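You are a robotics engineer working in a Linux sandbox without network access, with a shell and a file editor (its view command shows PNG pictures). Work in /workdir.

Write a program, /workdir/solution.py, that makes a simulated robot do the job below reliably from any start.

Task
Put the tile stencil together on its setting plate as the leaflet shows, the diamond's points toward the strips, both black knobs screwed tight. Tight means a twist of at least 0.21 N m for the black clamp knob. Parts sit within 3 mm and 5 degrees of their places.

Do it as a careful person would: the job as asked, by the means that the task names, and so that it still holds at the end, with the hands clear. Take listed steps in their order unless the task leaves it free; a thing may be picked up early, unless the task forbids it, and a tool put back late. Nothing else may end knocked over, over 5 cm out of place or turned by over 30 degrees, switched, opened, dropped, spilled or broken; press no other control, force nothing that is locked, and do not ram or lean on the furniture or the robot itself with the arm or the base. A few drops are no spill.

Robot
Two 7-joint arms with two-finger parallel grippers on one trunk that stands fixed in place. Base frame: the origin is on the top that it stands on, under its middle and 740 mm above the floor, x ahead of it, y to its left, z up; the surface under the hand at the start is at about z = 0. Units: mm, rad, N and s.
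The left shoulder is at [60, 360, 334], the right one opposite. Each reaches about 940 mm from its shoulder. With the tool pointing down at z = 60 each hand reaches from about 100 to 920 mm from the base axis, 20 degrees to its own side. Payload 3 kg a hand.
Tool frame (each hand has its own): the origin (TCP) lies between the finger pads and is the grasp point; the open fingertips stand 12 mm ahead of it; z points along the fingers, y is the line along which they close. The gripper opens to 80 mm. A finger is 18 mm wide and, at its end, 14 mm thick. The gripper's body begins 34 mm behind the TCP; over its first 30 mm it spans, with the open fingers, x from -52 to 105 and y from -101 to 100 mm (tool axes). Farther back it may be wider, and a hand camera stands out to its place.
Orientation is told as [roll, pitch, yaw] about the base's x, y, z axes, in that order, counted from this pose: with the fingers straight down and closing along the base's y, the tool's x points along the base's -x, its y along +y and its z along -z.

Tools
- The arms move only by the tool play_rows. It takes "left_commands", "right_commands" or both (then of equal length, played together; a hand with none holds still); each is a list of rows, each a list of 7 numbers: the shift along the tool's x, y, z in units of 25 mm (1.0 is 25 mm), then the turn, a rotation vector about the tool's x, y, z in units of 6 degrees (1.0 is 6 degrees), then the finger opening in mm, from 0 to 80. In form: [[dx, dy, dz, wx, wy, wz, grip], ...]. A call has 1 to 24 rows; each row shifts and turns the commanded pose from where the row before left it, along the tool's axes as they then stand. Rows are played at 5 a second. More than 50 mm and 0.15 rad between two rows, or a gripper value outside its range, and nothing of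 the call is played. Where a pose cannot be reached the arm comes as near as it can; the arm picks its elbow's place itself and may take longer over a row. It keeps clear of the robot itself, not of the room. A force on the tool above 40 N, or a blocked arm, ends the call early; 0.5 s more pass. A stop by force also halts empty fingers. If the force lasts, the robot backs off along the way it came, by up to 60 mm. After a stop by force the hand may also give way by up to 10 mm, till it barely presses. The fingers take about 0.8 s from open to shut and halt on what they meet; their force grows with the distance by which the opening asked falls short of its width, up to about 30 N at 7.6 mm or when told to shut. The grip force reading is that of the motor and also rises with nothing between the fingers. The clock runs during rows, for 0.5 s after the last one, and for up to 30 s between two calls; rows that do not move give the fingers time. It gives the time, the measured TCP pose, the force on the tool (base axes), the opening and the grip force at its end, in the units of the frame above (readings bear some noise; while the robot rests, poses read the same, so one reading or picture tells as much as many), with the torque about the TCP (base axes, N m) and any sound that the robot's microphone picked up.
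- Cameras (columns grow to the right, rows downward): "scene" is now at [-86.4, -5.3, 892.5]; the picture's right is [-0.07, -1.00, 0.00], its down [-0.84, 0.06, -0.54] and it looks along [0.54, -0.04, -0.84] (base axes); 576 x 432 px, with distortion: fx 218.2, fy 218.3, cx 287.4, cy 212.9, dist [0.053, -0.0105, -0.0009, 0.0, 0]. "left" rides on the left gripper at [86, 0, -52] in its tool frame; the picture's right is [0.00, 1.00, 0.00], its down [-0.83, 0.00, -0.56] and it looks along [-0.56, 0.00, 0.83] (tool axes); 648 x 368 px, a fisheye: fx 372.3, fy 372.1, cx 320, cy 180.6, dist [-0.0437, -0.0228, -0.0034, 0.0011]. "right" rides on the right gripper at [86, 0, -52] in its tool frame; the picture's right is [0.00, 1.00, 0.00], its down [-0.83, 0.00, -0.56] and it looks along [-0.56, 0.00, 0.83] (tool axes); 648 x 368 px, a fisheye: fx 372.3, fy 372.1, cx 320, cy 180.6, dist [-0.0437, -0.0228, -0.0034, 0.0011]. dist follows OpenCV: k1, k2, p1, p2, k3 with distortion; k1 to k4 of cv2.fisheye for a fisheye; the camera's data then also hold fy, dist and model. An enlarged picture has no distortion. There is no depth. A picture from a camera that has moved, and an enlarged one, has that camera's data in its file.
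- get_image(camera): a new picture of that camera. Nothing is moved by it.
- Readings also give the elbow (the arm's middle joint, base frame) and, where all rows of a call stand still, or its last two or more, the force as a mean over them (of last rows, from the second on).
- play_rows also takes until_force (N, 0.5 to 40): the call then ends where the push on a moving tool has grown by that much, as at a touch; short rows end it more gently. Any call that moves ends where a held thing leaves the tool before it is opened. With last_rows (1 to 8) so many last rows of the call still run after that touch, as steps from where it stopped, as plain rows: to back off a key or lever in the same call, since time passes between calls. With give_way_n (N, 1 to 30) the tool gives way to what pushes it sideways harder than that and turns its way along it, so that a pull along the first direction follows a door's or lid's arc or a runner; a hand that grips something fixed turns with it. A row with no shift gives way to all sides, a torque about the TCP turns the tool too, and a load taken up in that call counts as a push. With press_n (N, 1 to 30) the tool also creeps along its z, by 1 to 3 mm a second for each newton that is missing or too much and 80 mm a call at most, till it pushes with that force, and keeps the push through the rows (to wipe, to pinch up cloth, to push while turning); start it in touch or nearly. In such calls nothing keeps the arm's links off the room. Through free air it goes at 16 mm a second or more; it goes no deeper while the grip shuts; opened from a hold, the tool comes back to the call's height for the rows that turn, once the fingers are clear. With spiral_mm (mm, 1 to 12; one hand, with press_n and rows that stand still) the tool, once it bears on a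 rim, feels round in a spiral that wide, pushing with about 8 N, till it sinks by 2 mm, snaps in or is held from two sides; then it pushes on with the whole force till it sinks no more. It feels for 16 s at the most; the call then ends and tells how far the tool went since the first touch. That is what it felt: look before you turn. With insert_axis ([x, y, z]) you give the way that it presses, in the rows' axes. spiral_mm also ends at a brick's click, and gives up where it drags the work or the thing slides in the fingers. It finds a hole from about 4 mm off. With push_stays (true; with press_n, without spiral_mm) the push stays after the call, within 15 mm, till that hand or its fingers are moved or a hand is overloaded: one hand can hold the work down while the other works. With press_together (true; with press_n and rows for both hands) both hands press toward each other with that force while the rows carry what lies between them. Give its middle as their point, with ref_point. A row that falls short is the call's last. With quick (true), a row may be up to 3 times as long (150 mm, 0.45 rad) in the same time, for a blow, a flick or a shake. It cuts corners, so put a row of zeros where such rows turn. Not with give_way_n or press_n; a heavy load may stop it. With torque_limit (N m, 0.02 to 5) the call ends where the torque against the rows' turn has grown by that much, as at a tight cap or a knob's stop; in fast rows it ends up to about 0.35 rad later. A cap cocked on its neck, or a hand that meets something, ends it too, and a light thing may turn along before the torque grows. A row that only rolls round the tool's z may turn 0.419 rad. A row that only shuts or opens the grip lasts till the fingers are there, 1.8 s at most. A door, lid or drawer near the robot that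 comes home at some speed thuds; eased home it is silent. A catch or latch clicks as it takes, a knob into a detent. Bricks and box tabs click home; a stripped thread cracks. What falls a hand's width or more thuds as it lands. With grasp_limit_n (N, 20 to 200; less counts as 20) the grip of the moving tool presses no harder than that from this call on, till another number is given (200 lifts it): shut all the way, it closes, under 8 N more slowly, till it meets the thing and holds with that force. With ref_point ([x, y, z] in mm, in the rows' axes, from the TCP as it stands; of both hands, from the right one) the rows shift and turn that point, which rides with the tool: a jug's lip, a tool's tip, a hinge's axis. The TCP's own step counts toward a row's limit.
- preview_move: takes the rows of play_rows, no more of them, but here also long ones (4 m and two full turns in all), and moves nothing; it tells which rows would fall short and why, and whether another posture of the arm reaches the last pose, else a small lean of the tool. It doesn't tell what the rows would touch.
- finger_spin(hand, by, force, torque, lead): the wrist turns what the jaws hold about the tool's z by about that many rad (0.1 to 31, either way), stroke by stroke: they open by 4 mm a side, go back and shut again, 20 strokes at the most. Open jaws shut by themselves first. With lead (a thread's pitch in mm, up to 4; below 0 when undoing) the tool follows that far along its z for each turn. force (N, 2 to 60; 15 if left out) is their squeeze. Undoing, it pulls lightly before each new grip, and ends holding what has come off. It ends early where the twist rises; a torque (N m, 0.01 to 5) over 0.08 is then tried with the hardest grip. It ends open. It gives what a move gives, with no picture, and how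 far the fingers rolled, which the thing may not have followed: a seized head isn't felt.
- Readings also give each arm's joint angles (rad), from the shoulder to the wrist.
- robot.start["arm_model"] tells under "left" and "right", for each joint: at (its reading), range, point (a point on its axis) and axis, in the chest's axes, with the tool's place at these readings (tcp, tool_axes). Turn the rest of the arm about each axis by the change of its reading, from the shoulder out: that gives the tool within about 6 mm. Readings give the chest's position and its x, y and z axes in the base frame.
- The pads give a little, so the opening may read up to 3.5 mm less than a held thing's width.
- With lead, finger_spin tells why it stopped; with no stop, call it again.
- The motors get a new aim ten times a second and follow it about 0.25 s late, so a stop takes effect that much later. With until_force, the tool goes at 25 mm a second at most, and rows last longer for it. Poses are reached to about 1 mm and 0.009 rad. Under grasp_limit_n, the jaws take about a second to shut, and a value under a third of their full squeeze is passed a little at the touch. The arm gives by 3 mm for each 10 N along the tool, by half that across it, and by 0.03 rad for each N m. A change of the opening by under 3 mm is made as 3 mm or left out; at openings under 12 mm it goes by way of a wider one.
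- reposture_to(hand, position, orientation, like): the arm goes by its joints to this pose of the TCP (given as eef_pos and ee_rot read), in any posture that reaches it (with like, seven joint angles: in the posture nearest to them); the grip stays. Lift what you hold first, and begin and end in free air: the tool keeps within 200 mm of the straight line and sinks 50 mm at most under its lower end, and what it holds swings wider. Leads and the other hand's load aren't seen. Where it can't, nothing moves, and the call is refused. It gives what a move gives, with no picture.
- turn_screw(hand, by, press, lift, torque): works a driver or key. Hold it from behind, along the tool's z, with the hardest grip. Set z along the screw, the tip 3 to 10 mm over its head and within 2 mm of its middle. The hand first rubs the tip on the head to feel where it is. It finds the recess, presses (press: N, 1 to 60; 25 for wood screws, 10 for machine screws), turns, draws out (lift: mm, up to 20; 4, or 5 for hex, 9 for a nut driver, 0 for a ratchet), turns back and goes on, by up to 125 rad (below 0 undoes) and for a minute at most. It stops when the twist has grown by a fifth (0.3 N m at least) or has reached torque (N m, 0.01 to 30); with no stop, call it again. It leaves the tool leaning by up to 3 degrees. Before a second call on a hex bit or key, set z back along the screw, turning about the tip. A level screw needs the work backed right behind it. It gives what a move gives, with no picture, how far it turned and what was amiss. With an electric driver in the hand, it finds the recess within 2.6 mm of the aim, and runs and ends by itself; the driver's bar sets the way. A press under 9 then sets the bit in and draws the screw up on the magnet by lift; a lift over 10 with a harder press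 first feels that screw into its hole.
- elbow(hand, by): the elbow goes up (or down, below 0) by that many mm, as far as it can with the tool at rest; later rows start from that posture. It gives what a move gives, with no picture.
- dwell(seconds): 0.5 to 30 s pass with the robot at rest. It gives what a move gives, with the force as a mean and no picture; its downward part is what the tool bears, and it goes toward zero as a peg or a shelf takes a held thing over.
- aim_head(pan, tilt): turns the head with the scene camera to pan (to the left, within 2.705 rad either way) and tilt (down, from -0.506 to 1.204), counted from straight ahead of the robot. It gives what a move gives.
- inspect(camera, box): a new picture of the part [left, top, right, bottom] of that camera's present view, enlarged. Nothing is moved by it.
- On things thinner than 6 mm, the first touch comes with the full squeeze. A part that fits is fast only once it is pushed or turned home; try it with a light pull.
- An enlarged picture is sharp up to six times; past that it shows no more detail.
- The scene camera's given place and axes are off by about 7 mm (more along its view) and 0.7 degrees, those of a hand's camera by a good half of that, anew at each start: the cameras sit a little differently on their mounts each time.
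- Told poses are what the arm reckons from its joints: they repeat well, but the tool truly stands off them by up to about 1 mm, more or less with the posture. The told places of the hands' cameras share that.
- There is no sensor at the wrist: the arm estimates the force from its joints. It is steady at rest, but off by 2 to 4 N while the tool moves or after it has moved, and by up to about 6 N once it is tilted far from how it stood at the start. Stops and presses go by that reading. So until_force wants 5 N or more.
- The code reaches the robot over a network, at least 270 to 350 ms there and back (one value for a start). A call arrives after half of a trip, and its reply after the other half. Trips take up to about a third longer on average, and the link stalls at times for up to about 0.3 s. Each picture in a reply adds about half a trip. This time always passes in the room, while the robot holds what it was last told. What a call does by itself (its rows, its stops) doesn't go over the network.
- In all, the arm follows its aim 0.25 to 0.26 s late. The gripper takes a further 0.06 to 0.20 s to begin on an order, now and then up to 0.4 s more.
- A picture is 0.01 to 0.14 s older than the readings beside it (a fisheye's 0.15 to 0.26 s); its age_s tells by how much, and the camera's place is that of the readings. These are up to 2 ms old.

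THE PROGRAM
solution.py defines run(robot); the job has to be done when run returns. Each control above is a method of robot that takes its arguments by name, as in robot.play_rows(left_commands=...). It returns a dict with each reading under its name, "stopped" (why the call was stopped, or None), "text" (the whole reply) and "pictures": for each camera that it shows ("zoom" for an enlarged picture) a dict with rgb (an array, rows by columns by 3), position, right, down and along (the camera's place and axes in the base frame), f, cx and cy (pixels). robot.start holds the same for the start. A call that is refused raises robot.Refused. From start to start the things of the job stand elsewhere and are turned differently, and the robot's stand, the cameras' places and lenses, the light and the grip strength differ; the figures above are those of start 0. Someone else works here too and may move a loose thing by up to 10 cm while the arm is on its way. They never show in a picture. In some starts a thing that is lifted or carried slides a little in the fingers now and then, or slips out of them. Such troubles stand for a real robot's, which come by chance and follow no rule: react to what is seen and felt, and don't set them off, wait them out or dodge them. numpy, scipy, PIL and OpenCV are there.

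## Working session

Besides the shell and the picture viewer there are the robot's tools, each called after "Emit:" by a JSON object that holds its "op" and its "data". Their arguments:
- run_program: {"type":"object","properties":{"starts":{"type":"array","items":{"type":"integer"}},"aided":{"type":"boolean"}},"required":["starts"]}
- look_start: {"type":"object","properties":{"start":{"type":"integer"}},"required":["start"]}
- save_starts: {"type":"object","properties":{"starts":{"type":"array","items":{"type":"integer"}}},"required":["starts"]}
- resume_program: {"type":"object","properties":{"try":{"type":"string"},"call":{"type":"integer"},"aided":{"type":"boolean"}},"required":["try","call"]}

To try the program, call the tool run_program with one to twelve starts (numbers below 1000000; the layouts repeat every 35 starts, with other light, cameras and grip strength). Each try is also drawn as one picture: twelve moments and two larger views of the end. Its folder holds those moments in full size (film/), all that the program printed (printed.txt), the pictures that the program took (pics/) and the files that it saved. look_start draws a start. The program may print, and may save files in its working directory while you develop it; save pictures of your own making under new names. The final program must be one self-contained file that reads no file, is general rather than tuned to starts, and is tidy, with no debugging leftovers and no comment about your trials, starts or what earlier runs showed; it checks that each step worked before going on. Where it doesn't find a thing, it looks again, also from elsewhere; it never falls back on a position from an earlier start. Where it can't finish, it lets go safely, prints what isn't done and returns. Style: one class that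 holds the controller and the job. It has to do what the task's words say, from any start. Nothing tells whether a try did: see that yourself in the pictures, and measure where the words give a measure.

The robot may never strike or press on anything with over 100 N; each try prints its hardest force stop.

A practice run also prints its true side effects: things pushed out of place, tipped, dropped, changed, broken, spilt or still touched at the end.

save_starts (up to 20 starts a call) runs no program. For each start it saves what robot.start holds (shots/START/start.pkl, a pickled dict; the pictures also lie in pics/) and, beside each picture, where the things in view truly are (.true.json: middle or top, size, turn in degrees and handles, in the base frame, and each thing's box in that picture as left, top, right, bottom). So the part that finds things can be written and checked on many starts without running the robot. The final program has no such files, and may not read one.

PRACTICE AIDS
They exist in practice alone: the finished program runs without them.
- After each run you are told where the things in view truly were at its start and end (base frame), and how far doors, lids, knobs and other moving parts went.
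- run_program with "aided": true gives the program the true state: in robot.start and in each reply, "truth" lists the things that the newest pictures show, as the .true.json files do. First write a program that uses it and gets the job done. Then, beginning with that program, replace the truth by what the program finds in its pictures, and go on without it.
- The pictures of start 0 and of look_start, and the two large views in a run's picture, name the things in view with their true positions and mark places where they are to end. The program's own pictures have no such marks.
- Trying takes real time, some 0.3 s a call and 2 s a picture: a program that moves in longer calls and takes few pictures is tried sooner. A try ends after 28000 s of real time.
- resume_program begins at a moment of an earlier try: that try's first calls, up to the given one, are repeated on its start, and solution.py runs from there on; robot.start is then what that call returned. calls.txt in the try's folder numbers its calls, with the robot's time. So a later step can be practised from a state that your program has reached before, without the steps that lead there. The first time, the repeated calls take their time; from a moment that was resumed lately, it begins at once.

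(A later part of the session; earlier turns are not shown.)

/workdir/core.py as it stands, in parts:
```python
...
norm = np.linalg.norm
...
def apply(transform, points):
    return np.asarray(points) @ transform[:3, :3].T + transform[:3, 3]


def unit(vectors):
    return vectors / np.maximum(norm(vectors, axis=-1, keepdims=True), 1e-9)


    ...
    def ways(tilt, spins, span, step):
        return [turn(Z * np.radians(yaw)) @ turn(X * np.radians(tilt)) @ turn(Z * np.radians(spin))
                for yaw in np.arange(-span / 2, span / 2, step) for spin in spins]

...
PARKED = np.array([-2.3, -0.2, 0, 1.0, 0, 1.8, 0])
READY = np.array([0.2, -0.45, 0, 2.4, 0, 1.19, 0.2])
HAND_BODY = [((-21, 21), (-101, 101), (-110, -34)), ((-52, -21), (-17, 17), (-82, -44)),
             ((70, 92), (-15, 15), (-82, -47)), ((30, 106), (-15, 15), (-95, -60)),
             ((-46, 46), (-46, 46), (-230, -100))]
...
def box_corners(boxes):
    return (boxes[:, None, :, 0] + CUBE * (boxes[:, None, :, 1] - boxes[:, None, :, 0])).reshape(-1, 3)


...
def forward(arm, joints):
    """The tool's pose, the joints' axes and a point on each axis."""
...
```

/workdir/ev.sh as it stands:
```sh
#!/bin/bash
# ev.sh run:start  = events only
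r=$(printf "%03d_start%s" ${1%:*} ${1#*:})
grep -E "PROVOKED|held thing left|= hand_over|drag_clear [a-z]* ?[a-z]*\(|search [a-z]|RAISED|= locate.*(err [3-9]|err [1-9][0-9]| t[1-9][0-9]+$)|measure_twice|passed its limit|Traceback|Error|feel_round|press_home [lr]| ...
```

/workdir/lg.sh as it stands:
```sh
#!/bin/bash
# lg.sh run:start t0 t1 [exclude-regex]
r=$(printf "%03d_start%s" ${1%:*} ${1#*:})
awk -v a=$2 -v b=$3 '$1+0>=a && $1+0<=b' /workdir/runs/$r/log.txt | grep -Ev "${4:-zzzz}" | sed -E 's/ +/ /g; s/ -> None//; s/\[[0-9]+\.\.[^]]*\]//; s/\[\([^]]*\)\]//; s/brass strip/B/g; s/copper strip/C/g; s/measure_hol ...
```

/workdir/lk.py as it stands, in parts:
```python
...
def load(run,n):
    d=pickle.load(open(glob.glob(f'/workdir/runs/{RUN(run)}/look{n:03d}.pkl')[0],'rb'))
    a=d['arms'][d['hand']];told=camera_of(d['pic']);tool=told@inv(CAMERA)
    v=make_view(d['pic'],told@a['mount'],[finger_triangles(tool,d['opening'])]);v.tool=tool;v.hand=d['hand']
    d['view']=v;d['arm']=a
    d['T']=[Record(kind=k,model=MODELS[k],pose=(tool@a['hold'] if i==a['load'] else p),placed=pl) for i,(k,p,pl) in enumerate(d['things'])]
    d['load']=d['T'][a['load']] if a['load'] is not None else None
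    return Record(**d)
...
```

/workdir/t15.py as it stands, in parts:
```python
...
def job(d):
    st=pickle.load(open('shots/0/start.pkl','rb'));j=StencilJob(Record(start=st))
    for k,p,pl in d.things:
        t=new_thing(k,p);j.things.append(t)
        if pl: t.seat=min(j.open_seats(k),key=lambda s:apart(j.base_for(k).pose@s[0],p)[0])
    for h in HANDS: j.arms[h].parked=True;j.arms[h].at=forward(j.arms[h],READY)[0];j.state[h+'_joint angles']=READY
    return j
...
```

Emit:
{"op": "run_program", "data": {"starts": [51,53,54,55,56,57,70,71], "aided": true}}

```text
start 51: the program ran to its end; ended at 1290 s after 542 calls; force stops 0; side effects: none; picture: runs/019_start51/film.png
truly, at the start (base frame, mm): setting plate middle [404.0, 168.0, 19.0], turned -176.0 degrees; stencil frame middle [442.0, -96.0, 31.0], turned -86.0 degrees; brass strip middle [248.0, 415.0, 23.0], turned -90.0 degrees; copper strip middle [303.0, 415.0, 23.0], turned -90.0 degrees; brass strip middle [413.0, 415.0, 23.0], turned -90.0 degrees; copper strip middle [358.0, 415.0, 23.0], turned -90.0 degrees; brass ring middle [132.0, -1.0, 11.0], turned 175.0 degrees; brass ring middle [259.0, -101.0, 23.0], turned 103.0 degrees; brass ring middle [208.0, -7.0, 23.0], turned -117.0 degrees; brass ring middle [158.0, -83.0, 11.0], turned 12.0 degrees; copper diamond middle [292.0, -193.0, 23.0], turned -87.0 degrees; stencil handle middle [478.0, 415.0, 37.0], turned -90.0 degrees; black clamp knob middle [192.0, -257.0, 22.0], turned -60.0 degrees; black clamp knob middle [164.0, -197.0, 10.0], turned 179.0 degrees; stencil leaflet middle [635.0, 150.0, 133.0], turned -90.0 degrees; stencil ware board middle [353.0, 150.0, 10.0], turned -90.0 degrees
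truly, at the end (base frame, mm): setting plate middle [404.0, 168.0, 19.0], turned -176.0 degrees; stencil frame middle [404.0, 168.0, 37.0], turned -86.0 degrees; brass strip middle [380.0, 166.0, 29.0], turned 94.0 degrees; copper strip middle [402.0, 192.0, 29.0], turned -176.0 degrees; brass strip middle [428.0, 170.0, 29.0], turned -86.0 degrees; copper strip middle [405.0, 144.0, 29.0], turned 4.0 degrees; brass ring middle [449.0, 219.0, 29.0], turned -16.0 degrees; brass ring middle [358.0, 117.0, 29.0], turned 109.0 degrees; brass ring middle [353.0, 213.0, 29.0], turned 106.0 degrees; brass ring middle [455.0, 123.0, 29.0], turned 14.0 degrees; copper diamond middle [404.0, 168.0, 29.0], turned 139.0 degrees; stencil handle middle [403.0, 169.0, 65.0], turned 93.0 degrees; black clamp knob middle [410.0, 80.0, 53.0], turned 66.0 degrees; black clamp knob middle [398.0, 256.0, 53.0], turned -40.0 degrees
Setback: the left arm did not get through: the held thing left the tool
Setback: the left arm did not get through: the held thing left the tool
Setback: the left arm did not get through: the held thing left the tool
Setback: the left arm did not get through: the held thing left the tool
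Setback: the left arm did not get through: the held thing left the tool

start 53: the program ran to its end; ended at 20 s after 10 calls; force stops 5, the hardest at 40 N; side effects: none; picture: runs/019_start53/film.png
truly, at the start (base frame, mm): setting plate middle [353.0, 81.0, 19.0], turned -27.0 degrees; stencil frame middle [446.0, -335.0, 31.0], turned 98.0 degrees; brass strip middle [248.0, 315.0, 23.0], turned -90.0 degrees; copper strip middle [303.0, 315.0, 23.0], turned -90.0 degrees; brass strip middle [413.0, 315.0, 23.0], turned -90.0 degrees; copper strip middle [358.0, 315.0, 23.0], turned -90.0 degrees; brass ring middle [254.0, -130.0, 23.0], turned -174.0 degrees; brass ring middle [142.0, -83.0, 11.0], turned 161.0 degrees; brass ring middle [165.0, -163.0, 11.0], turned -123.0 degrees; brass ring middle [303.0, -201.0, 23.0], turned -92.0 degrees; copper diamond middle [174.0, -274.0, 18.0], turned -43.0 degrees; stencil handle middle [546.0, 375.0, 34.0], turned -171.0 degrees; black clamp knob middle [306.0, -368.0, 22.0], turned 42.0 degrees; black clamp knob middle [226.0, -340.0, 22.0], turned -40.0 degrees; stencil leaflet middle [635.0, 50.0, 133.0], turned -90.0 degrees; stencil ware board middle [353.0, 50.0, 10.0], turned -90.0 degrees
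truly, at the end (base frame, mm): setting plate middle [353.0, 81.0, 19.0], turned -27.0 degrees; stencil frame middle [446.0, -335.0, 31.0], turned 98.0 degrees; brass strip middle [248.0, 315.0, 23.0], turned -90.0 degrees; copper strip middle [303.0, 315.0, 23.0], turned -90.0 degrees; brass strip middle [413.0, 315.0, 23.0], turned -90.0 degrees; copper strip middle [358.0, 315.0, 23.0], turned -90.0 degrees; brass ring middle [254.0, -130.0, 23.0], turned -174.0 degrees; brass ring middle [142.0, -83.0, 11.0], turned 161.0 degrees; brass ring middle [165.0, -163.0, 11.0], turned -123.0 degrees; brass ring middle [303.0, -201.0, 23.0], turned -92.0 degrees; copper diamond middle [174.0, -274.0, 18.0], turned -43.0 degrees; stencil handle middle [546.0, 375.0, 34.0], turned -171.0 degrees; black clamp knob middle [306.0, -368.0, 22.0], turned 42.0 degrees; black clamp knob middle [226.0, -340.0, 22.0], turned -40.0 degrees
Setback: the left arm did not get through: stopped (left hand): the force on the tool passed its limit at 40 N (the readings are from after the stop); the commanded pose is now the measured one
Setback: the left arm did not get through: stopped (left hand): the force on the tool passed its limit at 40 N (the readings are from after the stop); the commanded pose is now the measured one
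Setback: the left arm did not get through: stopped (left hand): the force on the tool passed its limit at 40 N (the readings are from after the stop); the commanded pose is now the measured one
Setback: the left arm did not get through: stopped (left hand): the force on the tool passed its limit at 40 N (the readings are from after the stop); the commanded pose is now the measured one
Setback: the left arm did not get through: stopped (left hand): the force on the tool passed its limit at 40 N (the readings are from after the stop); the commanded pose is now the measured one
Not done: 1 x frame
Not done: 2 x brass strip
Not done: 2 x copper strip
Not done: 4 x ring
Not done: 1 x diamond
Not done: 1 x handle
Not done: 2 x knob

start 54: the program ran to its end; ended at 1407 s after 670 calls; force stops 0; side effects: none; picture: runs/019_start54/film.png
truly, at the start (base frame, mm): setting plate middle [379.0, 158.0, 19.0], turned -15.0 degrees; stencil frame middle [444.0, -178.0, 31.0], turned -178.0 degrees; brass strip middle [248.0, 415.0, 23.0], turned -90.0 degrees; copper strip middle [303.0, 415.0, 23.0], turned -90.0 degrees; brass strip middle [413.0, 415.0, 23.0], turned -90.0 degrees; copper strip middle [358.0, 415.0, 23.0], turned -90.0 degrees; brass ring middle [303.0, -20.0, 23.0], turned -90.0 degrees; brass ring middle [303.0, -92.0, 23.0], turned -90.0 degrees; brass ring middle [202.0, 33.0, 23.0], turned -81.0 degrees; brass ring middle [166.0, -53.0, 17.0], turned 48.0 degrees; copper diamond middle [160.0, -129.0, 11.0], turned 121.0 degrees; stencil handle middle [548.0, 460.0, 33.0], turned 51.0 degrees; black clamp knob middle [234.0, -238.0, 22.0], turned 78.0 degrees; black clamp knob middle [159.0, -255.0, 10.0], turned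 -153.0 degrees; stencil leaflet middle [638.0, 145.0, 133.0], turned -89.0 degrees; stencil ware board middle [353.0, 150.0, 10.0], turned -90.0 degrees
truly, at the end (base frame, mm): setting plate middle [375.0, 158.0, 19.0], turned -14.0 degrees; stencil frame middle [375.0, 158.0, 37.0], turned -104.0 degrees; brass strip middle [402.0, 142.0, 33.0], turned -109.0 degrees; copper strip middle [305.0, 415.0, 23.0], turned -90.0 degrees; brass strip middle [352.0, 164.0, 29.0], turned -104.0 degrees; copper strip middle [358.0, 415.0, 23.0], turned -90.0 degrees; brass ring middle [303.0, -20.0, 23.0], turned -90.0 degrees; brass ring middle [303.0, -92.0, 23.0], turned -90.0 degrees; brass ring middle [202.0, 33.0, 23.0], turned -82.0 degrees; brass ring middle [166.0, -53.0, 17.0], turned 48.0 degrees; copper diamond middle [160.0, -129.0, 11.0], turned 121.0 degrees; stencil handle middle [549.0, 459.0, 33.0], turned 51.0 degrees; black clamp knob middle [234.0, -238.0, 22.0], turned 78.0 degrees; black clamp knob middle [159.0, -255.0, 10.0], turned -153.0 degrees
Setback: the right arm did not get through: the held thing left the tool
Setback: the right arm did not get through: the held thing left the tool
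Setback: the left arm did not get through: the held thing left the tool
Setback: the left arm did not get through: the held thing left the tool
Setback: the right arm did not get through: None
Setback: the right arm did not get through: None
Setback: the right arm did not get through: None
Setback: the right arm did not get through: None
Setback: the right arm did not get through: None
Setback: the right arm did not get through: None
Setback: the right arm did not get through: None
Setback: the right arm did not get through: None
Setback: the right arm did not get through: None
Setback: the right arm did not get through: None
Setback: the right arm did not get through: the held thing left the tool
Setback: the right arm did not get through: the held thing left the tool
Setback: the brass strip did not go home
Setback: the brass strip would not go in
Setback: the left arm did not get through: stopped in row 2 (left hand): the held thing left the tool; the commanded pose is now the measured one
Setback: the brass strip did not go home
Setback: the brass strip is not where it was
Setback: the brass strip is not where it was
Setback: the brass strip is not where it was
Setback: the brass strip is not where it was
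Setback: the brass strip is not where it was
Setback: the brass strip is not where it was
Not done: 1 x brass strip
Not done: 2 x copper strip
Not done: 4 x ring
Not done: 1 x diamond
Not done: 1 x handle
Not done: 2 x knob

start 55: the program ran to its end; ended at 1961 s after 830 calls; force stops 0; side effects: sn cross was dropped, not set down; sn low was dropped, not set down; picture: runs/019_start55/film.png
truly, at the start (base frame, mm): setting plate middle [353.0, 150.0, 19.0], turned -90.0 degrees; stencil frame middle [428.0, -115.0, 31.0], turned -90.0 degrees; brass strip middle [248.0, 415.0, 23.0], turned -90.0 degrees; copper strip middle [303.0, 415.0, 23.0], turned -90.0 degrees; brass strip middle [413.0, 415.0, 23.0], turned -90.0 degrees; copper strip middle [358.0, 415.0, 23.0], turned -90.0 degrees; brass ring middle [303.0, -20.0, 23.0], turned -90.0 degrees; brass ring middle [131.0, -28.0, 11.0], turned 32.0 degrees; brass ring middle [155.0, -116.0, 11.0], turned -153.0 degrees; brass ring middle [231.0, -92.0, 23.0], turned -90.0 degrees; copper diamond middle [318.0, -78.0, 23.0], turned 140.0 degrees; stencil handle middle [478.0, 415.0, 37.0], turned -90.0 degrees; black clamp knob middle [192.0, -234.0, 22.0], turned 126.0 degrees; black clamp knob middle [274.0, -189.0, 22.0], turned 158.0 degrees; stencil leaflet middle [633.0, 180.0, 133.0], turned -90.0 degrees; stencil ware board middle [353.0, 150.0, 10.0], turned -90.0 degrees
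truly, at the end (base frame, mm): setting plate middle [353.0, 150.0, 19.0], turned -90.0 degrees; stencil frame middle [353.0, 150.0, 37.0], turned -91.0 degrees; brass strip middle [329.0, 150.0, 29.0], turned 90.0 degrees; copper strip middle [353.0, 126.0, 29.0], turned 0.0 degrees; brass strip middle [377.0, 150.0, 29.0], turned -90.0 degrees; copper strip middle [353.0, 174.0, 29.0], turned 0.0 degrees; brass ring middle [400.0, 102.0, 29.0], turned -70.0 degrees; brass ring middle [304.0, 102.0, 29.0], turned -122.0 degrees; brass ring middle [304.0, 198.0, 29.0], turned 96.0 degrees; brass ring middle [401.0, 199.0, 29.0], turned -139.0 degrees; copper diamond middle [352.0, 150.0, 29.0], turned 135.0 degrees; stencil handle middle [352.0, 150.0, 65.0], turned 89.0 degrees; black clamp knob middle [354.0, 238.0, 53.0], turned -136.0 degrees; black clamp knob middle [352.0, 62.0, 53.0], turned 135.0 degrees
Setback: the left arm did not get through: the held thing left the tool
Setback: the right arm did not get through: stopped in row 6 (right hand): the held thing left the tool; the commanded pose is now the measured one
Setback: the left arm did not get through: the held thing left the tool
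Setback: the left arm did not get through: stopped in row 5 (left hand): the held thing left the tool; the commanded pose is now the measured one
Setback: the left arm did not get through: the held thing left the tool
Setback: the right arm did not get through: the held thing left the tool
Setback: the left arm did not get through: the held thing left the tool
Setback: the right arm did not get through: stopped in row 4 (right hand): the held thing left the tool; the commanded pose is now the measured one
Setback: the left arm did not get through: stopped in row 10 (left hand): the held thing left the tool; the commanded pose is now the measured one
Setback: the right arm did not get through: the held thing left the tool
Setback: the right arm did not get through: stopped in row 7 (right hand): the held thing left the tool; the commanded pose is now the measured one
Setback: the left arm did not get through: the held thing left the tool
Setback: the left arm did not get through: the held thing left the tool
Setback: the left arm did not get through: the held thing left the tool

start 56: the program ran to its end; ended at 19 s after 10 calls; force stops 5, the hardest at 48 N; side effects: none; picture: runs/019_start56/film.png
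truly, at the start (base frame, mm): setting plate middle [353.0, 50.0, 19.0], turned -90.0 degrees; stencil frame middle [428.0, -215.0, 31.0], turned -90.0 degrees; brass strip middle [248.0, 315.0, 23.0], turned -90.0 degrees; copper strip middle [303.0, 315.0, 23.0], turned -90.0 degrees; brass strip middle [413.0, 315.0, 23.0], turned -90.0 degrees; copper strip middle [358.0, 315.0, 23.0], turned -90.0 degrees; brass ring middle [303.0, -120.0, 23.0], turned -90.0 degrees; brass ring middle [303.0, -192.0, 23.0], turned -90.0 degrees; brass ring middle [231.0, -120.0, 23.0], turned -90.0 degrees; brass ring middle [166.0, -118.0, 11.0], turned -124.0 degrees; copper diamond middle [285.0, -307.0, 23.0], turned -6.0 degrees; stencil handle middle [548.0, 330.0, 34.0], turned -170.0 degrees; black clamp knob middle [169.0, -241.0, 10.0], turned 30.0 degrees; black clamp knob middle [221.0, -229.0, 22.0], turned 143.0 degrees; stencil leaflet middle [637.0, 23.0, 133.0], turned -89.0 degrees; stencil ware board middle [353.0, 50.0, 10.0], turned -90.0 degrees
truly, at the end (base frame, mm): setting plate middle [353.0, 50.0, 19.0], turned -90.0 degrees; stencil frame middle [428.0, -215.0, 31.0], turned -90.0 degrees; brass strip middle [248.0, 315.0, 23.0], turned -90.0 degrees; copper strip middle [303.0, 315.0, 23.0], turned -90.0 degrees; brass strip middle [413.0, 315.0, 23.0], turned -90.0 degrees; copper strip middle [358.0, 315.0, 23.0], turned -90.0 degrees; brass ring middle [303.0, -120.0, 23.0], turned -90.0 degrees; brass ring middle [303.0, -192.0, 23.0], turned -90.0 degrees; brass ring middle [231.0, -120.0, 23.0], turned -90.0 degrees; brass ring middle [166.0, -118.0, 11.0], turned -124.0 degrees; copper diamond middle [285.0, -307.0, 23.0], turned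 -6.0 degrees; stencil handle middle [548.0, 330.0, 34.0], turned -170.0 degrees; black clamp knob middle [169.0, -241.0, 10.0], turned 30.0 degrees; black clamp knob middle [221.0, -229.0, 22.0], turned 143.0 degrees
Setback: the left arm did not get through: stopped (left hand): the force on the tool passed its limit at 40 N (the readings are from after the stop); the commanded pose is now the measured one
Setback: the left arm did not get through: stopped (left hand): the force on the tool passed its limit at 40 N (the readings are from after the stop); the commanded pose is now the measured one
Setback: the left arm did not get through: stopped (left hand): the force on the tool passed its limit at 42 N (the readings are from after the stop); the commanded pose is now the measured one
Setback: the left arm did not get through: stopped (left hand): the force on the tool passed its limit at 40 N (the readings are from after the stop); the commanded pose is now the measured one
Setback: the left arm did not get through: stopped (left hand): the force on the tool passed its limit at 48 N (the readings are from after the stop); the commanded pose is now the measured one
Not done: 1 x frame
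Not done: 2 x brass strip
Not done: 2 x copper strip
Not done: 4 x ring
Not done: 1 x diamond
Not done: 1 x handle
Not done: 2 x knob

start 57: the program ran to its end; ended at 1492 s after 647 calls; force stops 0; side effects: none; picture: runs/019_start57/film.png
truly, at the start (base frame, mm): setting plate middle [355.0, 192.0, 19.0], turned -168.0 degrees; stencil frame middle [460.0, -212.0, 31.0], turned 153.0 degrees; brass strip middle [248.0, 415.0, 23.0], turned -90.0 degrees; copper strip middle [303.0, 415.0, 23.0], turned -90.0 degrees; brass strip middle [413.0, 415.0, 23.0], turned -90.0 degrees; copper strip middle [358.0, 415.0, 23.0], turned -90.0 degrees; brass ring middle [271.0, -26.0, 23.0], turned 169.0 degrees; brass ring middle [303.0, -92.0, 23.0], turned -90.0 degrees; brass ring middle [179.0, 29.0, 20.0], turned -100.0 degrees; brass ring middle [169.0, -80.0, 17.0], turned -1.0 degrees; copper diamond middle [302.0, -163.0, 23.0], turned 69.0 degrees; stencil handle middle [525.0, 436.0, 36.0], turned -150.0 degrees; black clamp knob middle [236.0, -266.0, 22.0], turned -34.0 degrees; black clamp knob middle [208.0, -180.0, 22.0], turned 42.0 degrees; stencil leaflet middle [635.0, 150.0, 133.0], turned -90.0 degrees; stencil ware board middle [353.0, 150.0, 10.0], turned -90.0 degrees
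truly, at the end (base frame, mm): setting plate middle [355.0, 192.0, 19.0], turned -168.0 degrees; stencil frame middle [355.0, 192.0, 37.0], turned -79.0 degrees; brass strip middle [379.0, 197.0, 29.0], turned 101.0 degrees; copper strip middle [350.0, 216.0, 29.0], turned 11.0 degrees; brass strip middle [332.0, 187.0, 29.0], turned -79.0 degrees; copper strip middle [360.0, 168.0, 29.0], turned -169.0 degrees; brass ring middle [298.0, 230.0, 29.0], turned 164.0 degrees; brass ring middle [393.0, 249.0, 29.0], turned -105.0 degrees; brass ring middle [318.0, 135.0, 29.0], turned -90.0 degrees; brass ring middle [412.0, 155.0, 29.0], turned -110.0 degrees; copper diamond middle [356.0, 192.0, 29.0], turned 147.0 degrees; stencil handle middle [355.0, 192.0, 65.0], turned 101.0 degrees; black clamp knob middle [338.0, 278.0, 53.0], turned -108.0 degrees; black clamp knob middle [372.0, 106.0, 53.0], turned -175.0 degrees
Setback: the left arm did not get through: the held thing left the tool
Setback: the left arm did not get through: the held thing left the tool
Setback: the right arm did not get through: the held thing left the tool
Setback: the left arm did not get through: the held thing left the tool
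Setback: the right arm did not get through: the held thing left the tool
Setback: the left arm did not get through: the held thing left the tool

start 70: the program ran to its end; ended at 2029 s after 962 calls; force stops 0; side effects: none; picture: runs/019_start70/film.png
truly, at the start (base frame, mm): setting plate middle [385.0, 156.0, 19.0], turned -10.0 degrees; stencil frame middle [460.0, -216.0, 30.0], turned -12.0 degrees; brass strip middle [248.0, 415.0, 23.0], turned -90.0 degrees; copper strip middle [303.0, 415.0, 23.0], turned -90.0 degrees; brass strip middle [413.0, 415.0, 23.0], turned -90.0 degrees; copper strip middle [358.0, 415.0, 23.0], turned -90.0 degrees; brass ring middle [239.0, -85.0, 23.0], turned -23.0 degrees; brass ring middle [303.0, -92.0, 23.0], turned -90.0 degrees; brass ring middle [249.0, -20.0, 23.0], turned -94.0 degrees; brass ring middle [159.0, -33.0, 11.0], turned 54.0 degrees; copper diamond middle [165.0, -142.0, 17.0], turned 44.0 degrees; stencil handle middle [559.0, 431.0, 33.0], turned 18.0 degrees; black clamp knob middle [184.0, -279.0, 11.0], turned -112.0 degrees; black clamp knob middle [242.0, -170.0, 22.0], turned -172.0 degrees; stencil leaflet middle [639.0, 156.0, 133.0], turned -92.0 degrees; stencil ware board middle [353.0, 150.0, 10.0], turned -90.0 degrees
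truly, at the end (base frame, mm): setting plate middle [386.0, 156.0, 19.0], turned -10.0 degrees; stencil frame middle [386.0, 156.0, 37.0], turned 79.0 degrees; brass strip middle [409.0, 152.0, 29.0], turned 80.0 degrees; copper strip middle [381.0, 132.0, 29.0], turned 170.0 degrees; brass strip middle [362.0, 160.0, 29.0], turned 80.0 degrees; copper strip middle [390.0, 179.0, 29.0], turned -10.0 degrees; brass ring middle [442.0, 194.0, 29.0], turned -1.0 degrees; brass ring middle [330.0, 117.0, 29.0], turned -29.0 degrees; brass ring middle [346.0, 211.0, 29.0], turned -14.0 degrees; brass ring middle [425.0, 100.0, 29.0], turned -102.0 degrees; stencil handle middle [386.0, 155.0, 65.0], turned -101.0 degrees; black clamp knob middle [184.0, -279.0, 11.0], turned -112.0 degrees; black clamp knob middle [402.0, 242.0, 53.0], turned -19.0 degrees
Setback: the left arm did not get through: the held thing left the tool
Setback: the left arm did not get through: the held thing left the tool
Setback: the left arm did not get through: the held thing left the tool
Setback: the left arm did not get through: the held thing left the tool
Setback: the left arm did not get through: the held thing left the tool
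Setback: the left arm did not get through: the held thing left the tool
Setback: the left arm did not get through: the held thing left the tool
Setback: the left arm did not get through: the held thing left the tool
Setback: the left arm did not get through: the held thing left the tool
Setback: the handle is not where it was
Setback: the left arm did not get through: the held thing left the tool
Setback: the handle is not where it was
Setback: the left arm did not get through: the held thing left the tool
Setback: found no way to look at the knob
Setback: found no way to look at the knob
Setback: found no way to look at the knob
Setback: found no way to look at the knob
Setback: found no way to look at the knob
Setback: found no way to look at the knob
Setback: found no way to look at the knob
Setback: found no way to look at the knob
Setback: found no way to look at the knob
Setback: found no way to look at the knob
Setback: found no way to look at the knob
Setback: found no way to look at the knob
Setback: found no way to look at the knob
Setback: found no way to look at the knob
Setback: found no way to look at the knob
Setback: found no way to look at the knob
Setback: found no way to look at the knob
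Setback: found no way to look at the knob
Setback: found no way to look at the knob
Not done: 1 x knob

start 71: the program ran to its end; ended at 1591 s after 701 calls; force stops 0; side effects: none; picture: runs/019_start71/film.png
truly, at the start (base frame, mm): setting plate middle [353.0, 150.0, 19.0], turned -90.0 degrees; stencil frame middle [475.0, -187.0, 31.0], turned 156.0 degrees; brass strip middle [248.0, 415.0, 23.0], turned -90.0 degrees; copper strip middle [303.0, 415.0, 23.0], turned -90.0 degrees; brass strip middle [413.0, 415.0, 23.0], turned -90.0 degrees; copper strip middle [358.0, 415.0, 23.0], turned -90.0 degrees; brass ring middle [267.0, -26.0, 23.0], turned -5.0 degrees; brass ring middle [303.0, -92.0, 23.0], turned -90.0 degrees; brass ring middle [204.0, 3.0, 23.0], turned 77.0 degrees; brass ring middle [231.0, -92.0, 23.0], turned -90.0 degrees; copper diamond middle [291.0, -157.0, 23.0], turned -78.0 degrees; stencil handle middle [478.0, 415.0, 37.0], turned -90.0 degrees; black clamp knob middle [161.0, -200.0, 10.0], turned -77.0 degrees; black clamp knob middle [191.0, -261.0, 22.0], turned 102.0 degrees; stencil leaflet middle [636.0, 157.0, 133.0], turned -91.0 degrees; stencil ware board middle [353.0, 150.0, 10.0], turned -90.0 degrees
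truly, at the end (base frame, mm): setting plate middle [353.0, 152.0, 19.0], turned -91.0 degrees; stencil frame middle [353.0, 152.0, 37.0], turned -91.0 degrees; brass strip middle [377.0, 151.0, 29.0], turned 89.0 degrees; copper strip middle [353.0, 128.0, 29.0], turned 179.0 degrees; brass strip middle [329.0, 152.0, 29.0], turned -91.0 degrees; copper strip middle [353.0, 176.0, 29.0], turned -1.0 degrees; brass ring middle [402.0, 200.0, 29.0], turned -56.0 degrees; brass ring middle [305.0, 104.0, 29.0], turned -118.0 degrees; brass ring middle [305.0, 201.0, 29.0], turned 81.0 degrees; brass ring middle [400.0, 104.0, 29.0], turned -86.0 degrees; copper diamond middle [353.0, 152.0, 29.0], turned -45.0 degrees; stencil handle middle [352.0, 151.0, 65.0], turned -90.0 degrees; black clamp knob middle [354.0, 240.0, 53.0], turned 64.0 degrees; black clamp knob middle [352.0, 64.0, 53.0], turned -132.0 degrees
Setback: the right arm did not get through: the held thing left the tool
Setback: the left arm did not get through: the held thing left the tool
Setback: the right arm did not get through: the held thing left the tool
Setback: the left arm did not get through: the held thing left the tool
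Setback: the right arm did not get through: the held thing left the tool
Setback: the right arm did not get through: the held thing left the tool
Setback: the right arm did not get through: the held thing left the tool
Setback: the left arm did not get through: the held thing left the tool
Setback: the right arm did not get through: the held thing left the tool
```

```bash
cd /workdir; export OMP_NUM_THREADS=1 OPENBLAS_NUM_THREADS=1; python3 -c "
import cv2,numpy as np,glob
a=[cv2.imread(sorted(glob.glob('runs/019_start%d/film/*.png'%s))[-1]) for s in (53,56)]
cv2.imwrite('v/a.png',(255*(np.hstack(a)/255.)**0.7).astype('uint8'))"; cat > t18.py <<'E'
from t15 import *
from hooks import D
d=load('17:47',91);j=job(d)
arm=j.arms['left']
def show(ways):
  for A,B in zip(ways,ways[1:]):
    a,b=forward(arm,A)[0][:3,3],forward(arm,B)[0][:3,3];dev=[];ys=[];xs=[];zs=[]
    for s in np.linspace(0,1,15):
        T,ax,pts=forward(arm,A+s*(B-A));p=T[:3,3];u=unit(b-a)
        c=np.r_[apply(T,box_corners(np.array(HAND_BODY,float))),pts[2:]+60,pts[2:]-60]
        dev.append(norm(np.cross(p-a,u)));ys.append((c[:,1].min(),c[:,1].max()));xs.append((c[:,0].min(),c[:,0].max()));zs.append(c[:,2].max())
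    print(b.round(),'dev %.0f'%max(dev),'y',np.min(ys).round(),np.max(ys).round(),'x',np.min(xs).round(),np.max(xs).round(),'z',max(zs).round())
  print()
show([READY,(READY+PARKED)/2,PARKED])
for m in ([-0.9,-0.9,0,1.7,0,1.2,0.1],[-1.0,-0.8,0,1.4,0,1.0,0.1],[-1.0,-1.0,0,1.6,0,1.4,0.1],[-1.0,-0.9,0,1.3,0,1.4,0.1]): show([READY,np.array(m),PARKED])
E
python3 t18.py
```

```text
[298. 775. 640.] dev 103 y 177.0 827.0 x -135.0 554.0 z 875.0
[-219.  672.  855.] dev 100 y 210.0 862.0 x -294.0 393.0 z 1076.0

[213. 553. 916.] dev 140 y 106.0 636.0 x -187.0 535.0 z 1057.0
[-219.  672.  855.] dev 95 y 98.0 751.0 x -294.0 279.0 z 1091.0

[ 162.  519. 1059.] dev 196 y 109.0 644.0 x -170.0 550.0 z 1122.0
[-219.  672.  855.] dev 108 y 107.0 749.0 x -294.0 232.0 z 1130.0

[142. 488. 931.] dev 168 y 76.0 618.0 x -194.0 531.0 z 1073.0
[-219.  672.  855.] dev 95 y 73.0 741.0 x -294.0 218.0 z 1105.0

[ 113.  443. 1019.] dev 202 y 92.0 612.0 x -182.0 539.0 z 1121.0
[-219.  672.  855.] dev 113 y 89.0 740.0 x -294.0 200.0 z 1137.0
```

View /workdir/v/a.png

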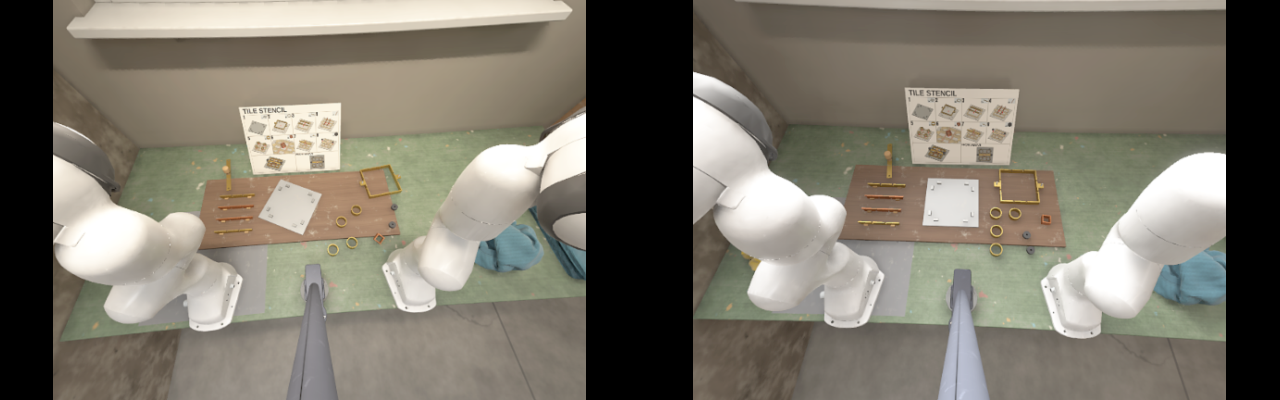

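```bash
cd /workdir; export OMP_NUM_THREADS=1 OPENBLAS_NUM_THREADS=1; python3 - <<'E'
s=open('t18.py').read()
s=s[:s.index('show([READY,(READY')]+'''
for P in ([-2.3,-0.2,0,0.8,0,1.8,0],[-2.4,-0.2,0,0.8,0,2.0,0],[-2.4,-0.25,0,0.85,0,2.2,0]):
  for m in ([-0.8,-0.75,0,1.7,0,1.5,0.1],[-0.9,-0.7,0,1.6,0,1.7,0.1]): show([READY,np.array(m),np.array(P)])
'''
open('t18.py','w').write(s)
E
python3 t18.py | grep -v '^$'; W=130 ./ev.sh 19:54 | uniq -f1 | head -50
```

```text
[275. 582. 809.] dev 101 y 145.0 648.0 x -172.0 534.0 z 1018.0
[-188.  637.  930.] dev 96 y 132.0 724.0 x -258.0 347.0 z 1131.0
[241. 588. 800.] dev 111 y 141.0 657.0 x -162.0 534.0 z 1023.0
[-188.  637.  930.] dev 84 y 134.0 721.0 x -258.0 324.0 z 1131.0
[275. 582. 809.] dev 101 y 145.0 648.0 x -172.0 534.0 z 1018.0
[-197.  596.  891.] dev 103 y 130.0 713.0 x -266.0 347.0 z 1112.0
[241. 588. 800.] dev 111 y 141.0 657.0 x -162.0 534.0 z 1023.0
[-197.  596.  891.] dev 89 y 133.0 708.0 x -266.0 324.0 z 1112.0
[275. 582. 809.] dev 101 y 145.0 648.0 x -172.0 534.0 z 1018.0
[-163.  564.  858.] dev 97 y 128.0 694.0 x -238.0 347.0 z 1091.0
[241. 588. 800.] dev 111 y 141.0 657.0 x -162.0 534.0 z 1023.0
[-163.  564.  858.] dev 82 y 131.0 687.0 x -238.0 324.0 z 1091.0
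 161 ## PROVOKED slip frame (452,-121,59 y15 t0)
 189 ## PROVOKED slip frame (425,65,51 y55 t0)
 316 ## PROVOKED slip B (373,192,88 y-103 t0)
 323 = locate -> None B(383,175,12 y68 t0) TRUE err 24 y-103 t11 
 334 measure_twice score 0.75 (370,185,31 y77 t10)
 392 ## PROVOKED slip B (283,426,87 y62 t4)
 421 measure_twice score 0.78 (272,424,18 y-113 t91)
 470 take ('the right arm did not get through: None')
 599 put_down ('the right arm did not get through: None')
 669 take ('the right arm did not get through: None')
 678 put_down ('the right arm did not get through: None')
 714 ## PROVOKED slip B (291,392,80 y-106 t88)
 718 put_down ('the right arm did not get through: the held thing left the tool')
 765 = locate -> None B(299,395,19 y-90 t109) TRUE err 3 y-90 t114 
 799 = locate -> None B(400,-66,12 y-90 t0) TRUE err 4 y-90 t180 
 811 ## PROVOKED slip B (400,-66,61 y-90 t0)
 814 take ('the right arm did not get through: the held thing left the tool')
 821 = locate -> None B(400,-67,12 y-90 t0) TRUE err 4 y-90 t180 
 853 press_home right B(402,151,21 y-102 t1) (402,152,19 y-104 t0)
 867 install ('the B did not go home')
 908 measure_twice score 0.56 (405,157,18 y74 t1)
 908 = locate -> None B(405,157,18 y74 t1) TRUE err 3 y-105 t177 
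 915 press_home left B(402,152,22 y76 t3) (402,151,18 y75 t0)
 983 feel_round left (402,154,40 y75 t179) -> 5.38 
1000 feel_round left (402,152,40 y75 t179) -> 5.31 
1027 feel_round left (401,152,40 y75 t179) -> 5.23 
1029 insert ('the B would not go in')
1046 = locate -> None B(412,-151,14 y90 t0) TRUE err 4 y-90 t180 
1059 # 530  row 2 (left hand): the held thing left the tool
1150 feel_round right (399,144,40 y-105 t179) -> 2.34 
1157 install ('the B did not go home')
1164 measure_twice score 0.36 (389,153,10 y70 t26)
1164 locate ('the B is not where it was')
1208 measure_twice score 0.37 (389,160,10 y70 t29)
1208 locate ('the B is not where it was')
1208 search B
1253 measure_twice score 0.37 (390,163,10 y70 t28)
1253 locate ('the B is not where it was')
1299 measure_twice score 0.37 (388,157,10 y70 t28)
1299 locate ('the B is not where it was')
1299 search B
1343 measure_twice score 0.37 (390,163,11 y70 t29)
1343 locate ('the B is not where it was')
1389 measure_twice score 0.37 (388,158,10 y70 t29)
1389 locate ('the B is not where it was')
```

```bash
cd /workdir; W=260 ./lg.sh 19:54 421 800 "sightings|observe|install| mb |look|mh |= examine|examine B|travel.*False" | cut -c1-200 | head -90
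```

```text
 421.2 travel left (278.3,439.1,128.6 y-160.1 t151.4) -> True 
 421.2 measure_twice score 0.78 (272.8,424.1,18.3 y-113.5 t91.1)
 421.2 = locate B(271.6,424.6,17.3 y-113.5 t91.1) TRUE err 1.8 y-113 t91 [5.7s]
 421.2 examine B 
 442.8 # 226 preview right hand would fall short: row 23 (row 23: the arm would meet the other arm; short by 25.0 mm and 0.035 rad; no clear posture reaches the last pose from here; it does w
 442.8 # 227 preview right hand would fall short: row 23 (row 23: the arm would meet the other arm; short by 19.0 mm and 0.052 rad; no clear posture reaches the last pose from here; it does w
 451.9 travel right (295.3,373.9,122.6 y-58.5 t162.8) -> True 
 451.9 locate B(271.6,424.6,17.3 y-113.5 t91.1) view46
 451.9 = locate B(272.8,424.8,17.5 y-113.5 t90.8) TRUE err 0.8 y-113 t91 
 451.9 approach B(272.8,424.8,17.5 y-113.5 t90.8) 
 459.3 travel right (249.6,398.9,72.3 y-113.5 t180.0)  -> True 
 459.3 = approach -> plan[right B(272.8,424.8,17.5 y-113.5 t90.8) tool(249.6,398.9,27.3 y-113.5 t180.0) grasp(33.4,8.3,10.9 y-2.9 t89.2)] 
 459.3 take plan[right B(272.8,424.8,17.5 y-113.5 t90.8) tool(249.6,398.9,27.3 y-113.5 t180.0) grasp(33.4,8.3,10.9 y-2.9 t89.2)]
 463.0 feel right (249.6,398.9,27.3 y-113.5 t180.0) -> 0.91 at(249.6,398.9,27.3 y-113.5 t180.0) F[-0.1, 0.1, 1.3] 
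 463.0 skim right
 463.0 # 238 play_rows stopped in row 5 (right hand): the force on the tool changed by as much as was asked; the commanded pose now l | 
 468.1 set_grip right 0.00 -> 21.50 
 470.8 take RAISED Setback('the right arm did not get through: None')
 473.1 put_down right
 473.1 # 243 play_rows stopped in row 16 (right hand): the force on the tool changed by as much as was asked; the commanded pose now | 
 477.6 feel right (249.6,398.6,20.3 y-113.6 t180.0) 6.00 -> 4.06 at(249.9,398.3,24.3 y-113.6 t179.9) F[1.0, -0.8, 1.6] 
 479.2 set_grip right 34.50 -> 34.50 
 482.8 set_grip right 34.50 -> 34.50 
 483.8 survey 
 497.9 take_stock view board(353.0,149.9,0.0 y-0.0 t0.0); plate(379.2,158.0,12.4 y-14.8 t0.1); leaflet(543.9,142.6,-0.4 y1.8 t1.2); holder(247.5,415.3,12.4 y-89.8 t0.4); holder(412.6,415.2,12.7 y90.5 
 497.9 examine B 
 517.3 # 260 preview right hand would fall short: row 23 (row 23: the arm would meet the other arm; short by 38.0 mm and 0.052 rad; no clear posture reaches the last pose from here; it does w
 517.3 # 261 preview right hand would fall short: row 23 (row 23: the arm would meet the other arm; short by 19.0 mm and 0.052 rad; no clear posture reaches the last pose from here; it does w
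 526.4 travel right (296.5,374.0,122.6 y-58.6 t162.8) -> True 
 526.4 locate B(272.9,424.7,17.9 y-113.7 t94.5) view47
 526.4 = locate B(272.5,424.5,17.0 y-114.1 t89.3) TRUE err 0.6 y-114 t90 
 526.4 approach B(272.5,424.5,17.0 y-114.1 t89.3) 
 526.4 # 267 preview right hand would fall short: row 9 (row 9: the arm would meet the other arm; short by 5.0 mm and 0.052 rad; another posture of the arm reaches the last pose)
 536.2 travel right (249.0,398.9,72.1 y65.9 t180.0)  -> True 
 536.2 = approach -> plan[right B(272.5,424.5,17.0 y-114.1 t89.3) tool(249.0,398.9,27.1 y65.9 t180.0) grasp(33.4,8.4,11.1 y177.2 t90.7)] 
 536.2 take plan[right B(272.5,424.5,17.0 y-114.1 t89.3) tool(249.0,398.9,27.1 y65.9 t180.0) grasp(33.4,8.4,11.1 y177.2 t90.7)]
 539.9 feel right (249.0,398.9,27.1 y65.9 t180.0) -> 0.86 at(249.0,398.9,27.1 y65.9 t180.0) F[0.1, 0.2, 2.5] 
 539.9 skim right
 539.9 # 273 play_rows stopped in row 5 (right hand): the force on the tool changed by as much as was asked; the commanded pose now l | 
 544.9 set_grip right 0.00 -> 21.50 
 547.6 take RAISED Setback('the right arm did not get through: None')
 549.8 put_down right
 549.8 # 278 preview right hand would fall short: row 1 (row 1: the arm would meet the other arm; short by 9.0 mm and 0.0 rad; another posture of the arm reaches the last pose)
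 549.8 # 279 play_rows stopped in row 16 (right hand): the force on the tool changed by as much as was asked; the commanded pose now | 
 554.9 feel right (248.6,398.9,20.5 y66.2 t179.9) 6.00 -> 4.25 at(248.8,399.0,24.7 y66.2 t179.9) F[0.1, 0.5, 1.1] 
 556.5 set_grip right 34.50 -> 34.50 
 560.4 set_grip right 34.50 -> 34.50 
 561.4 examine B 
 561.4 # 284 preview right hand would fall short: row 1, 3 (row 1: the arm would meet the other arm; short by 12.0 mm and 0.035 rad; no clear posture reaches the last pose from here; it does 
 561.4 # 285 preview right hand would fall short: row 2, 3, 4, 5, 6, 7, 8, 9, 10, 11, 12, 13, 14, 15, 16, 17, 18 (row 2: the arm would meet the other arm; short by 4.0 mm and 0.122 rad; no cl
 570.5 travel right (296.1,373.6,122.4 y-58.6 t162.8) -> True 
 570.5 locate B(272.4,424.1,16.7 y-114.2 t89.3) view48
 570.5 = locate B(271.7,425.5,17.1 y-114.0 t89.4) TRUE err 1.1 y-114 t90 
 570.5 approach B(271.7,425.5,17.1 y-114.0 t89.4) 
 578.6 travel right (248.3,399.9,72.3 y-114.0 t180.0)  -> True 
 578.6 = approach -> plan[right B(271.7,425.5,17.1 y-114.0 t89.4) tool(248.3,399.9,27.3 y-114.0 t180.0) grasp(33.4,8.4,11.1 y-2.9 t90.6)] 
 578.6 take plan[right B(271.7,425.5,17.1 y-114.0 t89.4) tool(248.3,399.9,27.3 y-114.0 t180.0) grasp(33.4,8.4,11.1 y-2.9 t90.6)]
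 582.4 feel right (248.3,399.9,27.3 y-114.0 t180.0) -> 0.88 at(248.3,399.9,27.3 y-114.0 t180.0) F[-0.3, -0.4, 2.2] 
 582.4 skim right
 582.4 # 295 play_rows stopped in row 5 (right hand): the force on the tool changed by as much as was asked; the commanded pose now l | 
 587.5 set_grip right 0.00 -> 21.50 
 590.2 take RAISED Setback('the right arm did not get through: None')
 591.2 put_down right
 591.2 # 300 preview right hand would fall short: row 1 (row 1: the arm would meet the other arm; short by 19.0 mm and 0.0 rad; another posture of the arm reaches the last pose)
 591.2 # 301 play_rows stopped in row 13 (right hand): the force on the tool changed by as much as was asked; the commanded pose now | 
 595.9 feel right (248.6,399.2,20.2 y-114.1 t179.9) 6.00 -> 4.45 at(248.3,399.4,24.6 y-114.0 t179.9) F[1.6, 0.7, 1.0] 
 597.6 set_grip right 34.50 -> 34.50 
 599.4 put_down RAISED Setback('the right arm did not get through: None')
 600.8 set_grip right 34.50 -> 34.50 
 601.9 survey 
 617.1 take_stock view board(353.0,149.9,0.0 y-0.0 t0.0); plate(379.2,158.0,12.4 y-14.8 t0.1); leaflet(543.9,142.6,-0.4 y1.8 t1.2); holder(247.5,415.3,12.4 y-89.8 t0.4); holder(412.6,415.2,12.7 y90.5 
 617.1 examine B 
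 636.9 # 317 preview right hand would fall short: row 23 (row 23: the arm would meet the other arm; short by 28.0 mm and 0.07 rad; no clear posture reaches the last pose from here; it does wi
 645.9 travel right (295.0,375.3,122.4 y-58.5 t162.8) -> True 
 645.9 locate B(271.3,425.9,17.7 y-113.7 t94.7) view49
 645.9 = locate B(270.5,426.6,16.9 y-114.0 t90.5) TRUE err 1.2 y-114 t91 
 645.9 approach B(270.5,426.6,16.9 y-114.0 t90.5) 
 645.9 # 323 preview right hand would fall short: row 4, 5, 6, 7, 8, 9, 10, 11 (row 4: the arm would meet the other arm; short by 3.0 mm and 0.07 rad; another posture of the arm reaches the l
 645.9 # 324 preview right hand would fall short: row 17, 18 (row 17: the arm would meet the other arm; short by 3.0 mm and 0.07 rad; another posture of the arm reaches the last pose)
 645.9 # 325 preview right hand would fall short: row 9 (row 9: the arm would meet the other arm; short by 11.0 mm and 0.105 rad; another posture of the arm reaches the last pose)
 657.4 travel right (247.0,400.9,71.7 y66.0 t180.0)  -> True 
 657.4 = approach -> plan[right B(270.5,426.6,16.9 y-114.0 t90.5) tool(247.0,400.9,26.7 y66.0 t180.0) grasp(33.4,8.4,10.9 y177.4 t89.5)] [1.6s]
 657.4 take plan[right B(270.5,426.6,16.9 y-114.0 t90.5) tool(247.0,400.9,26.7 y66.0 t180.0) grasp(33.4,8.4,10.9 y177.4 t89.5)]
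 661.1 feel right (247.0,400.9,26.7 y66.0 t180.0) -> 0.89 at(247.0,400.9,26.7 y66.0 t180.0) F[0.5, -0.4, 1.1] 
 661.1 skim right
 661.1 # 331 play_rows stopped in row 5 (right hand): the force on the tool changed by as much as was asked; the commanded pose now l | 
 666.4 set_grip right 0.00 -> 21.50 
 669.3 take RAISED Setback('the right arm did not get through: None')
 670.4 put_down right
 670.4 # 336 preview right hand would fall short: row 1 (row 1: the arm would meet the other arm; short by 18.0 mm and 0.0 rad; another posture of the arm reaches the last pose)
```

```bash
cd /workdir; W=260 ./lg.sh 19:54 755 835 "sightings|observe|install| mb |= examine|examine B|travel.*False|preview" | cut -c1-200 | head -60
```

```text
 765.5 travel right (288.7,327.4,99.9 y-89.6 t180.0) -> True 
 765.5 look right -> view51 call 375 q[ 0.95 0.87 0.4 1.44 -0.38 0.92 -0.13] F[0.4, -1.0, 1.1] 
 765.5 locate B(298.6,393.4,21.9 y-89.6 t110.4) view51
 765.5 = locate B(299.0,395.3,19.3 y-90.0 t109.4) TRUE err 3.4 y-90 t114 
 765.5 approach B(299.0,395.3,19.3 y-90.0 t109.4) 
 774.4 travel right (288.7,329.4,70.3 y-90.0 t180.0)  -> True 
 774.4 = approach -> plan[right B(299.0,395.3,19.3 y-90.0 t109.4) tool(288.7,329.4,25.3 y-90.0 t180.0) grasp(65.8,10.3,7.4 y1.0 t70.6)] [5.7s]
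 774.4 take plan[right B(299.0,395.3,19.3 y-90.0 t109.4) tool(288.7,329.4,25.3 y-90.0 t180.0) grasp(65.8,10.3,7.4 y1.0 t70.6)]
 778.2 feel right (288.7,329.4,25.3 y-90.0 t180.0) -> 0.74 at(288.7,329.4,25.3 y-90.0 t180.0) F[-0.1, -0.2, 1.0] 
 778.2 skim right
 778.2 # 380 play_rows stopped in row 4 (right hand): the force on the tool changed by as much as was asked; the commanded pose now l | 
 783.2 set_grip right 0.00 -> 20.20 
 785.7 insert right 
 785.7 = insert -> False 
 785.7 put_down right
 790.8 travel right (402.3,-126.2,52.6 y-89.9 t178.9)  -> True 
 790.8 # 386 play_rows stopped in row 8 (right hand): the force on the tool changed by as much as was asked; the commanded pose now l | 
 793.3 feel right (402.3,-126.2,22.6 y-89.9 t178.9) 6.00 -> 8.24 at(401.4,-126.3,30.8 y-90.0 t179.4) F[-0.6, -0.8, 1.1] 
 795.0 set_grip right 15.80 -> 15.80 
 797.1 examine B 
 799.2 travel right (401.7,-115.1,100.2 y-90.1 t180.0) -> True 
 799.2 look right -> view52 call 391 q[ 0.15 0.14 0.44 2.65 -0.18 0.37 -0.82] F[-0.1, -0.3, 0.9] 
 799.2 locate B(412.1,-60.1,24.6 y-90.1 t109.8) view52
 799.2 = locate B(400.8,-66.1,12.1 y-90.0 t0.0) TRUE err 4.1 y-90 t180 
 799.2 approach B(400.8,-66.1,12.1 y-90.0 t0.0) 
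 803.0 travel right (400.8,-70.1,78.6 y-90.0 t180.0)  -> True 
 803.0 = approach -> plan[right B(400.8,-66.1,12.1 y-90.0 t0.0) tool(400.8,-70.1,33.6 y-90.0 t180.0) grasp(4.0,-0.0,21.5 y-0.0 t180.0)] 
 803.0 take plan[right B(400.8,-66.1,12.1 y-90.0 t0.0) tool(400.8,-70.1,33.6 y-90.0 t180.0) grasp(4.0,-0.0,21.5 y-0.0 t180.0)]
 806.7 feel right (400.8,-70.1,33.6 y-90.0 t180.0) -> 0.68 at(400.8,-70.1,33.6 y-90.0 t180.0) F[-0.2, 0.0, 1.6] 
 808.6 set_grip right 0.00 -> 2.50 
 808.6 look right -> view53 call 397 q[ 0.34 0.41 0.28 2.52 -0.43 0.27 -0.55] F[-0.7, -0.1, 1.3] 
 808.6 gauge_strip right hold(-4.0,0.1,21.7 y0.0 t179.8) n1 met 0.63 col 0.96 sh 0.54 
 811.1 ## PROVOKED slip B (400.6,-66.0,61.1 y-90.0 t0.1)
 814.9 take RAISED Setback('the right arm did not get through: the held thing left the tool')
 816.3 set_grip right 0.00 -> 0.00 
 821.3 travel right (377.6,-86.8,143.2 y-139.3 t180.0) -> True 
 821.3 look right -> view54 call 405 q[ 0.22 -0.02 0.5 2.67 0.01 0.48 -0. ] F[0.0, -0.6, 1.1] 
 821.3 locate B(400.6,-67.0,12.2 y-90.0 t0.3) view54
 821.3 = locate B(400.4,-67.3,12.6 y-90.3 t0.5) TRUE err 4.3 y-90 t180 
 821.3 examine B 
 826.0 travel right (470.4,-68.0,153.4 y-90.3 t164.5) -> True 
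 826.0 look right -> view55 call 408 q[ 0.23 0.26 0.45 2.24 -0.42 0.9 -0.58] F[-1.1, -0.7, 1.2] 
 826.0 locate B(400.4,-67.3,12.6 y-90.3 t0.5) view55
 826.0 = locate B(400.2,-67.7,12.2 y-90.0 t0.3) TRUE err 4.7 y-90 t180 
 826.0 approach B(400.2,-67.7,12.2 y-90.0 t0.3) 
 830.3 travel right (400.2,-57.6,77.9 y-90.0 t164.7)  -> True 
 830.3 = approach -> plan[right B(400.2,-67.7,12.2 y-90.0 t0.3) tool(400.2,-69.5,34.5 y-90.0 t164.7) grasp(1.9,-0.0,22.3 y-0.0 t165.0)] 
 830.3 take plan[right B(400.2,-67.7,12.2 y-90.0 t0.3) tool(400.2,-69.5,34.5 y-90.0 t164.7) grasp(1.9,-0.0,22.3 y-0.0 t165.0)]
 834.0 feel right (400.2,-69.5,34.5 y-90.0 t164.7) -> 1.16 at(400.2,-69.5,34.5 y-90.0 t164.7) F[0.0, 0.2, 1.5] 
```

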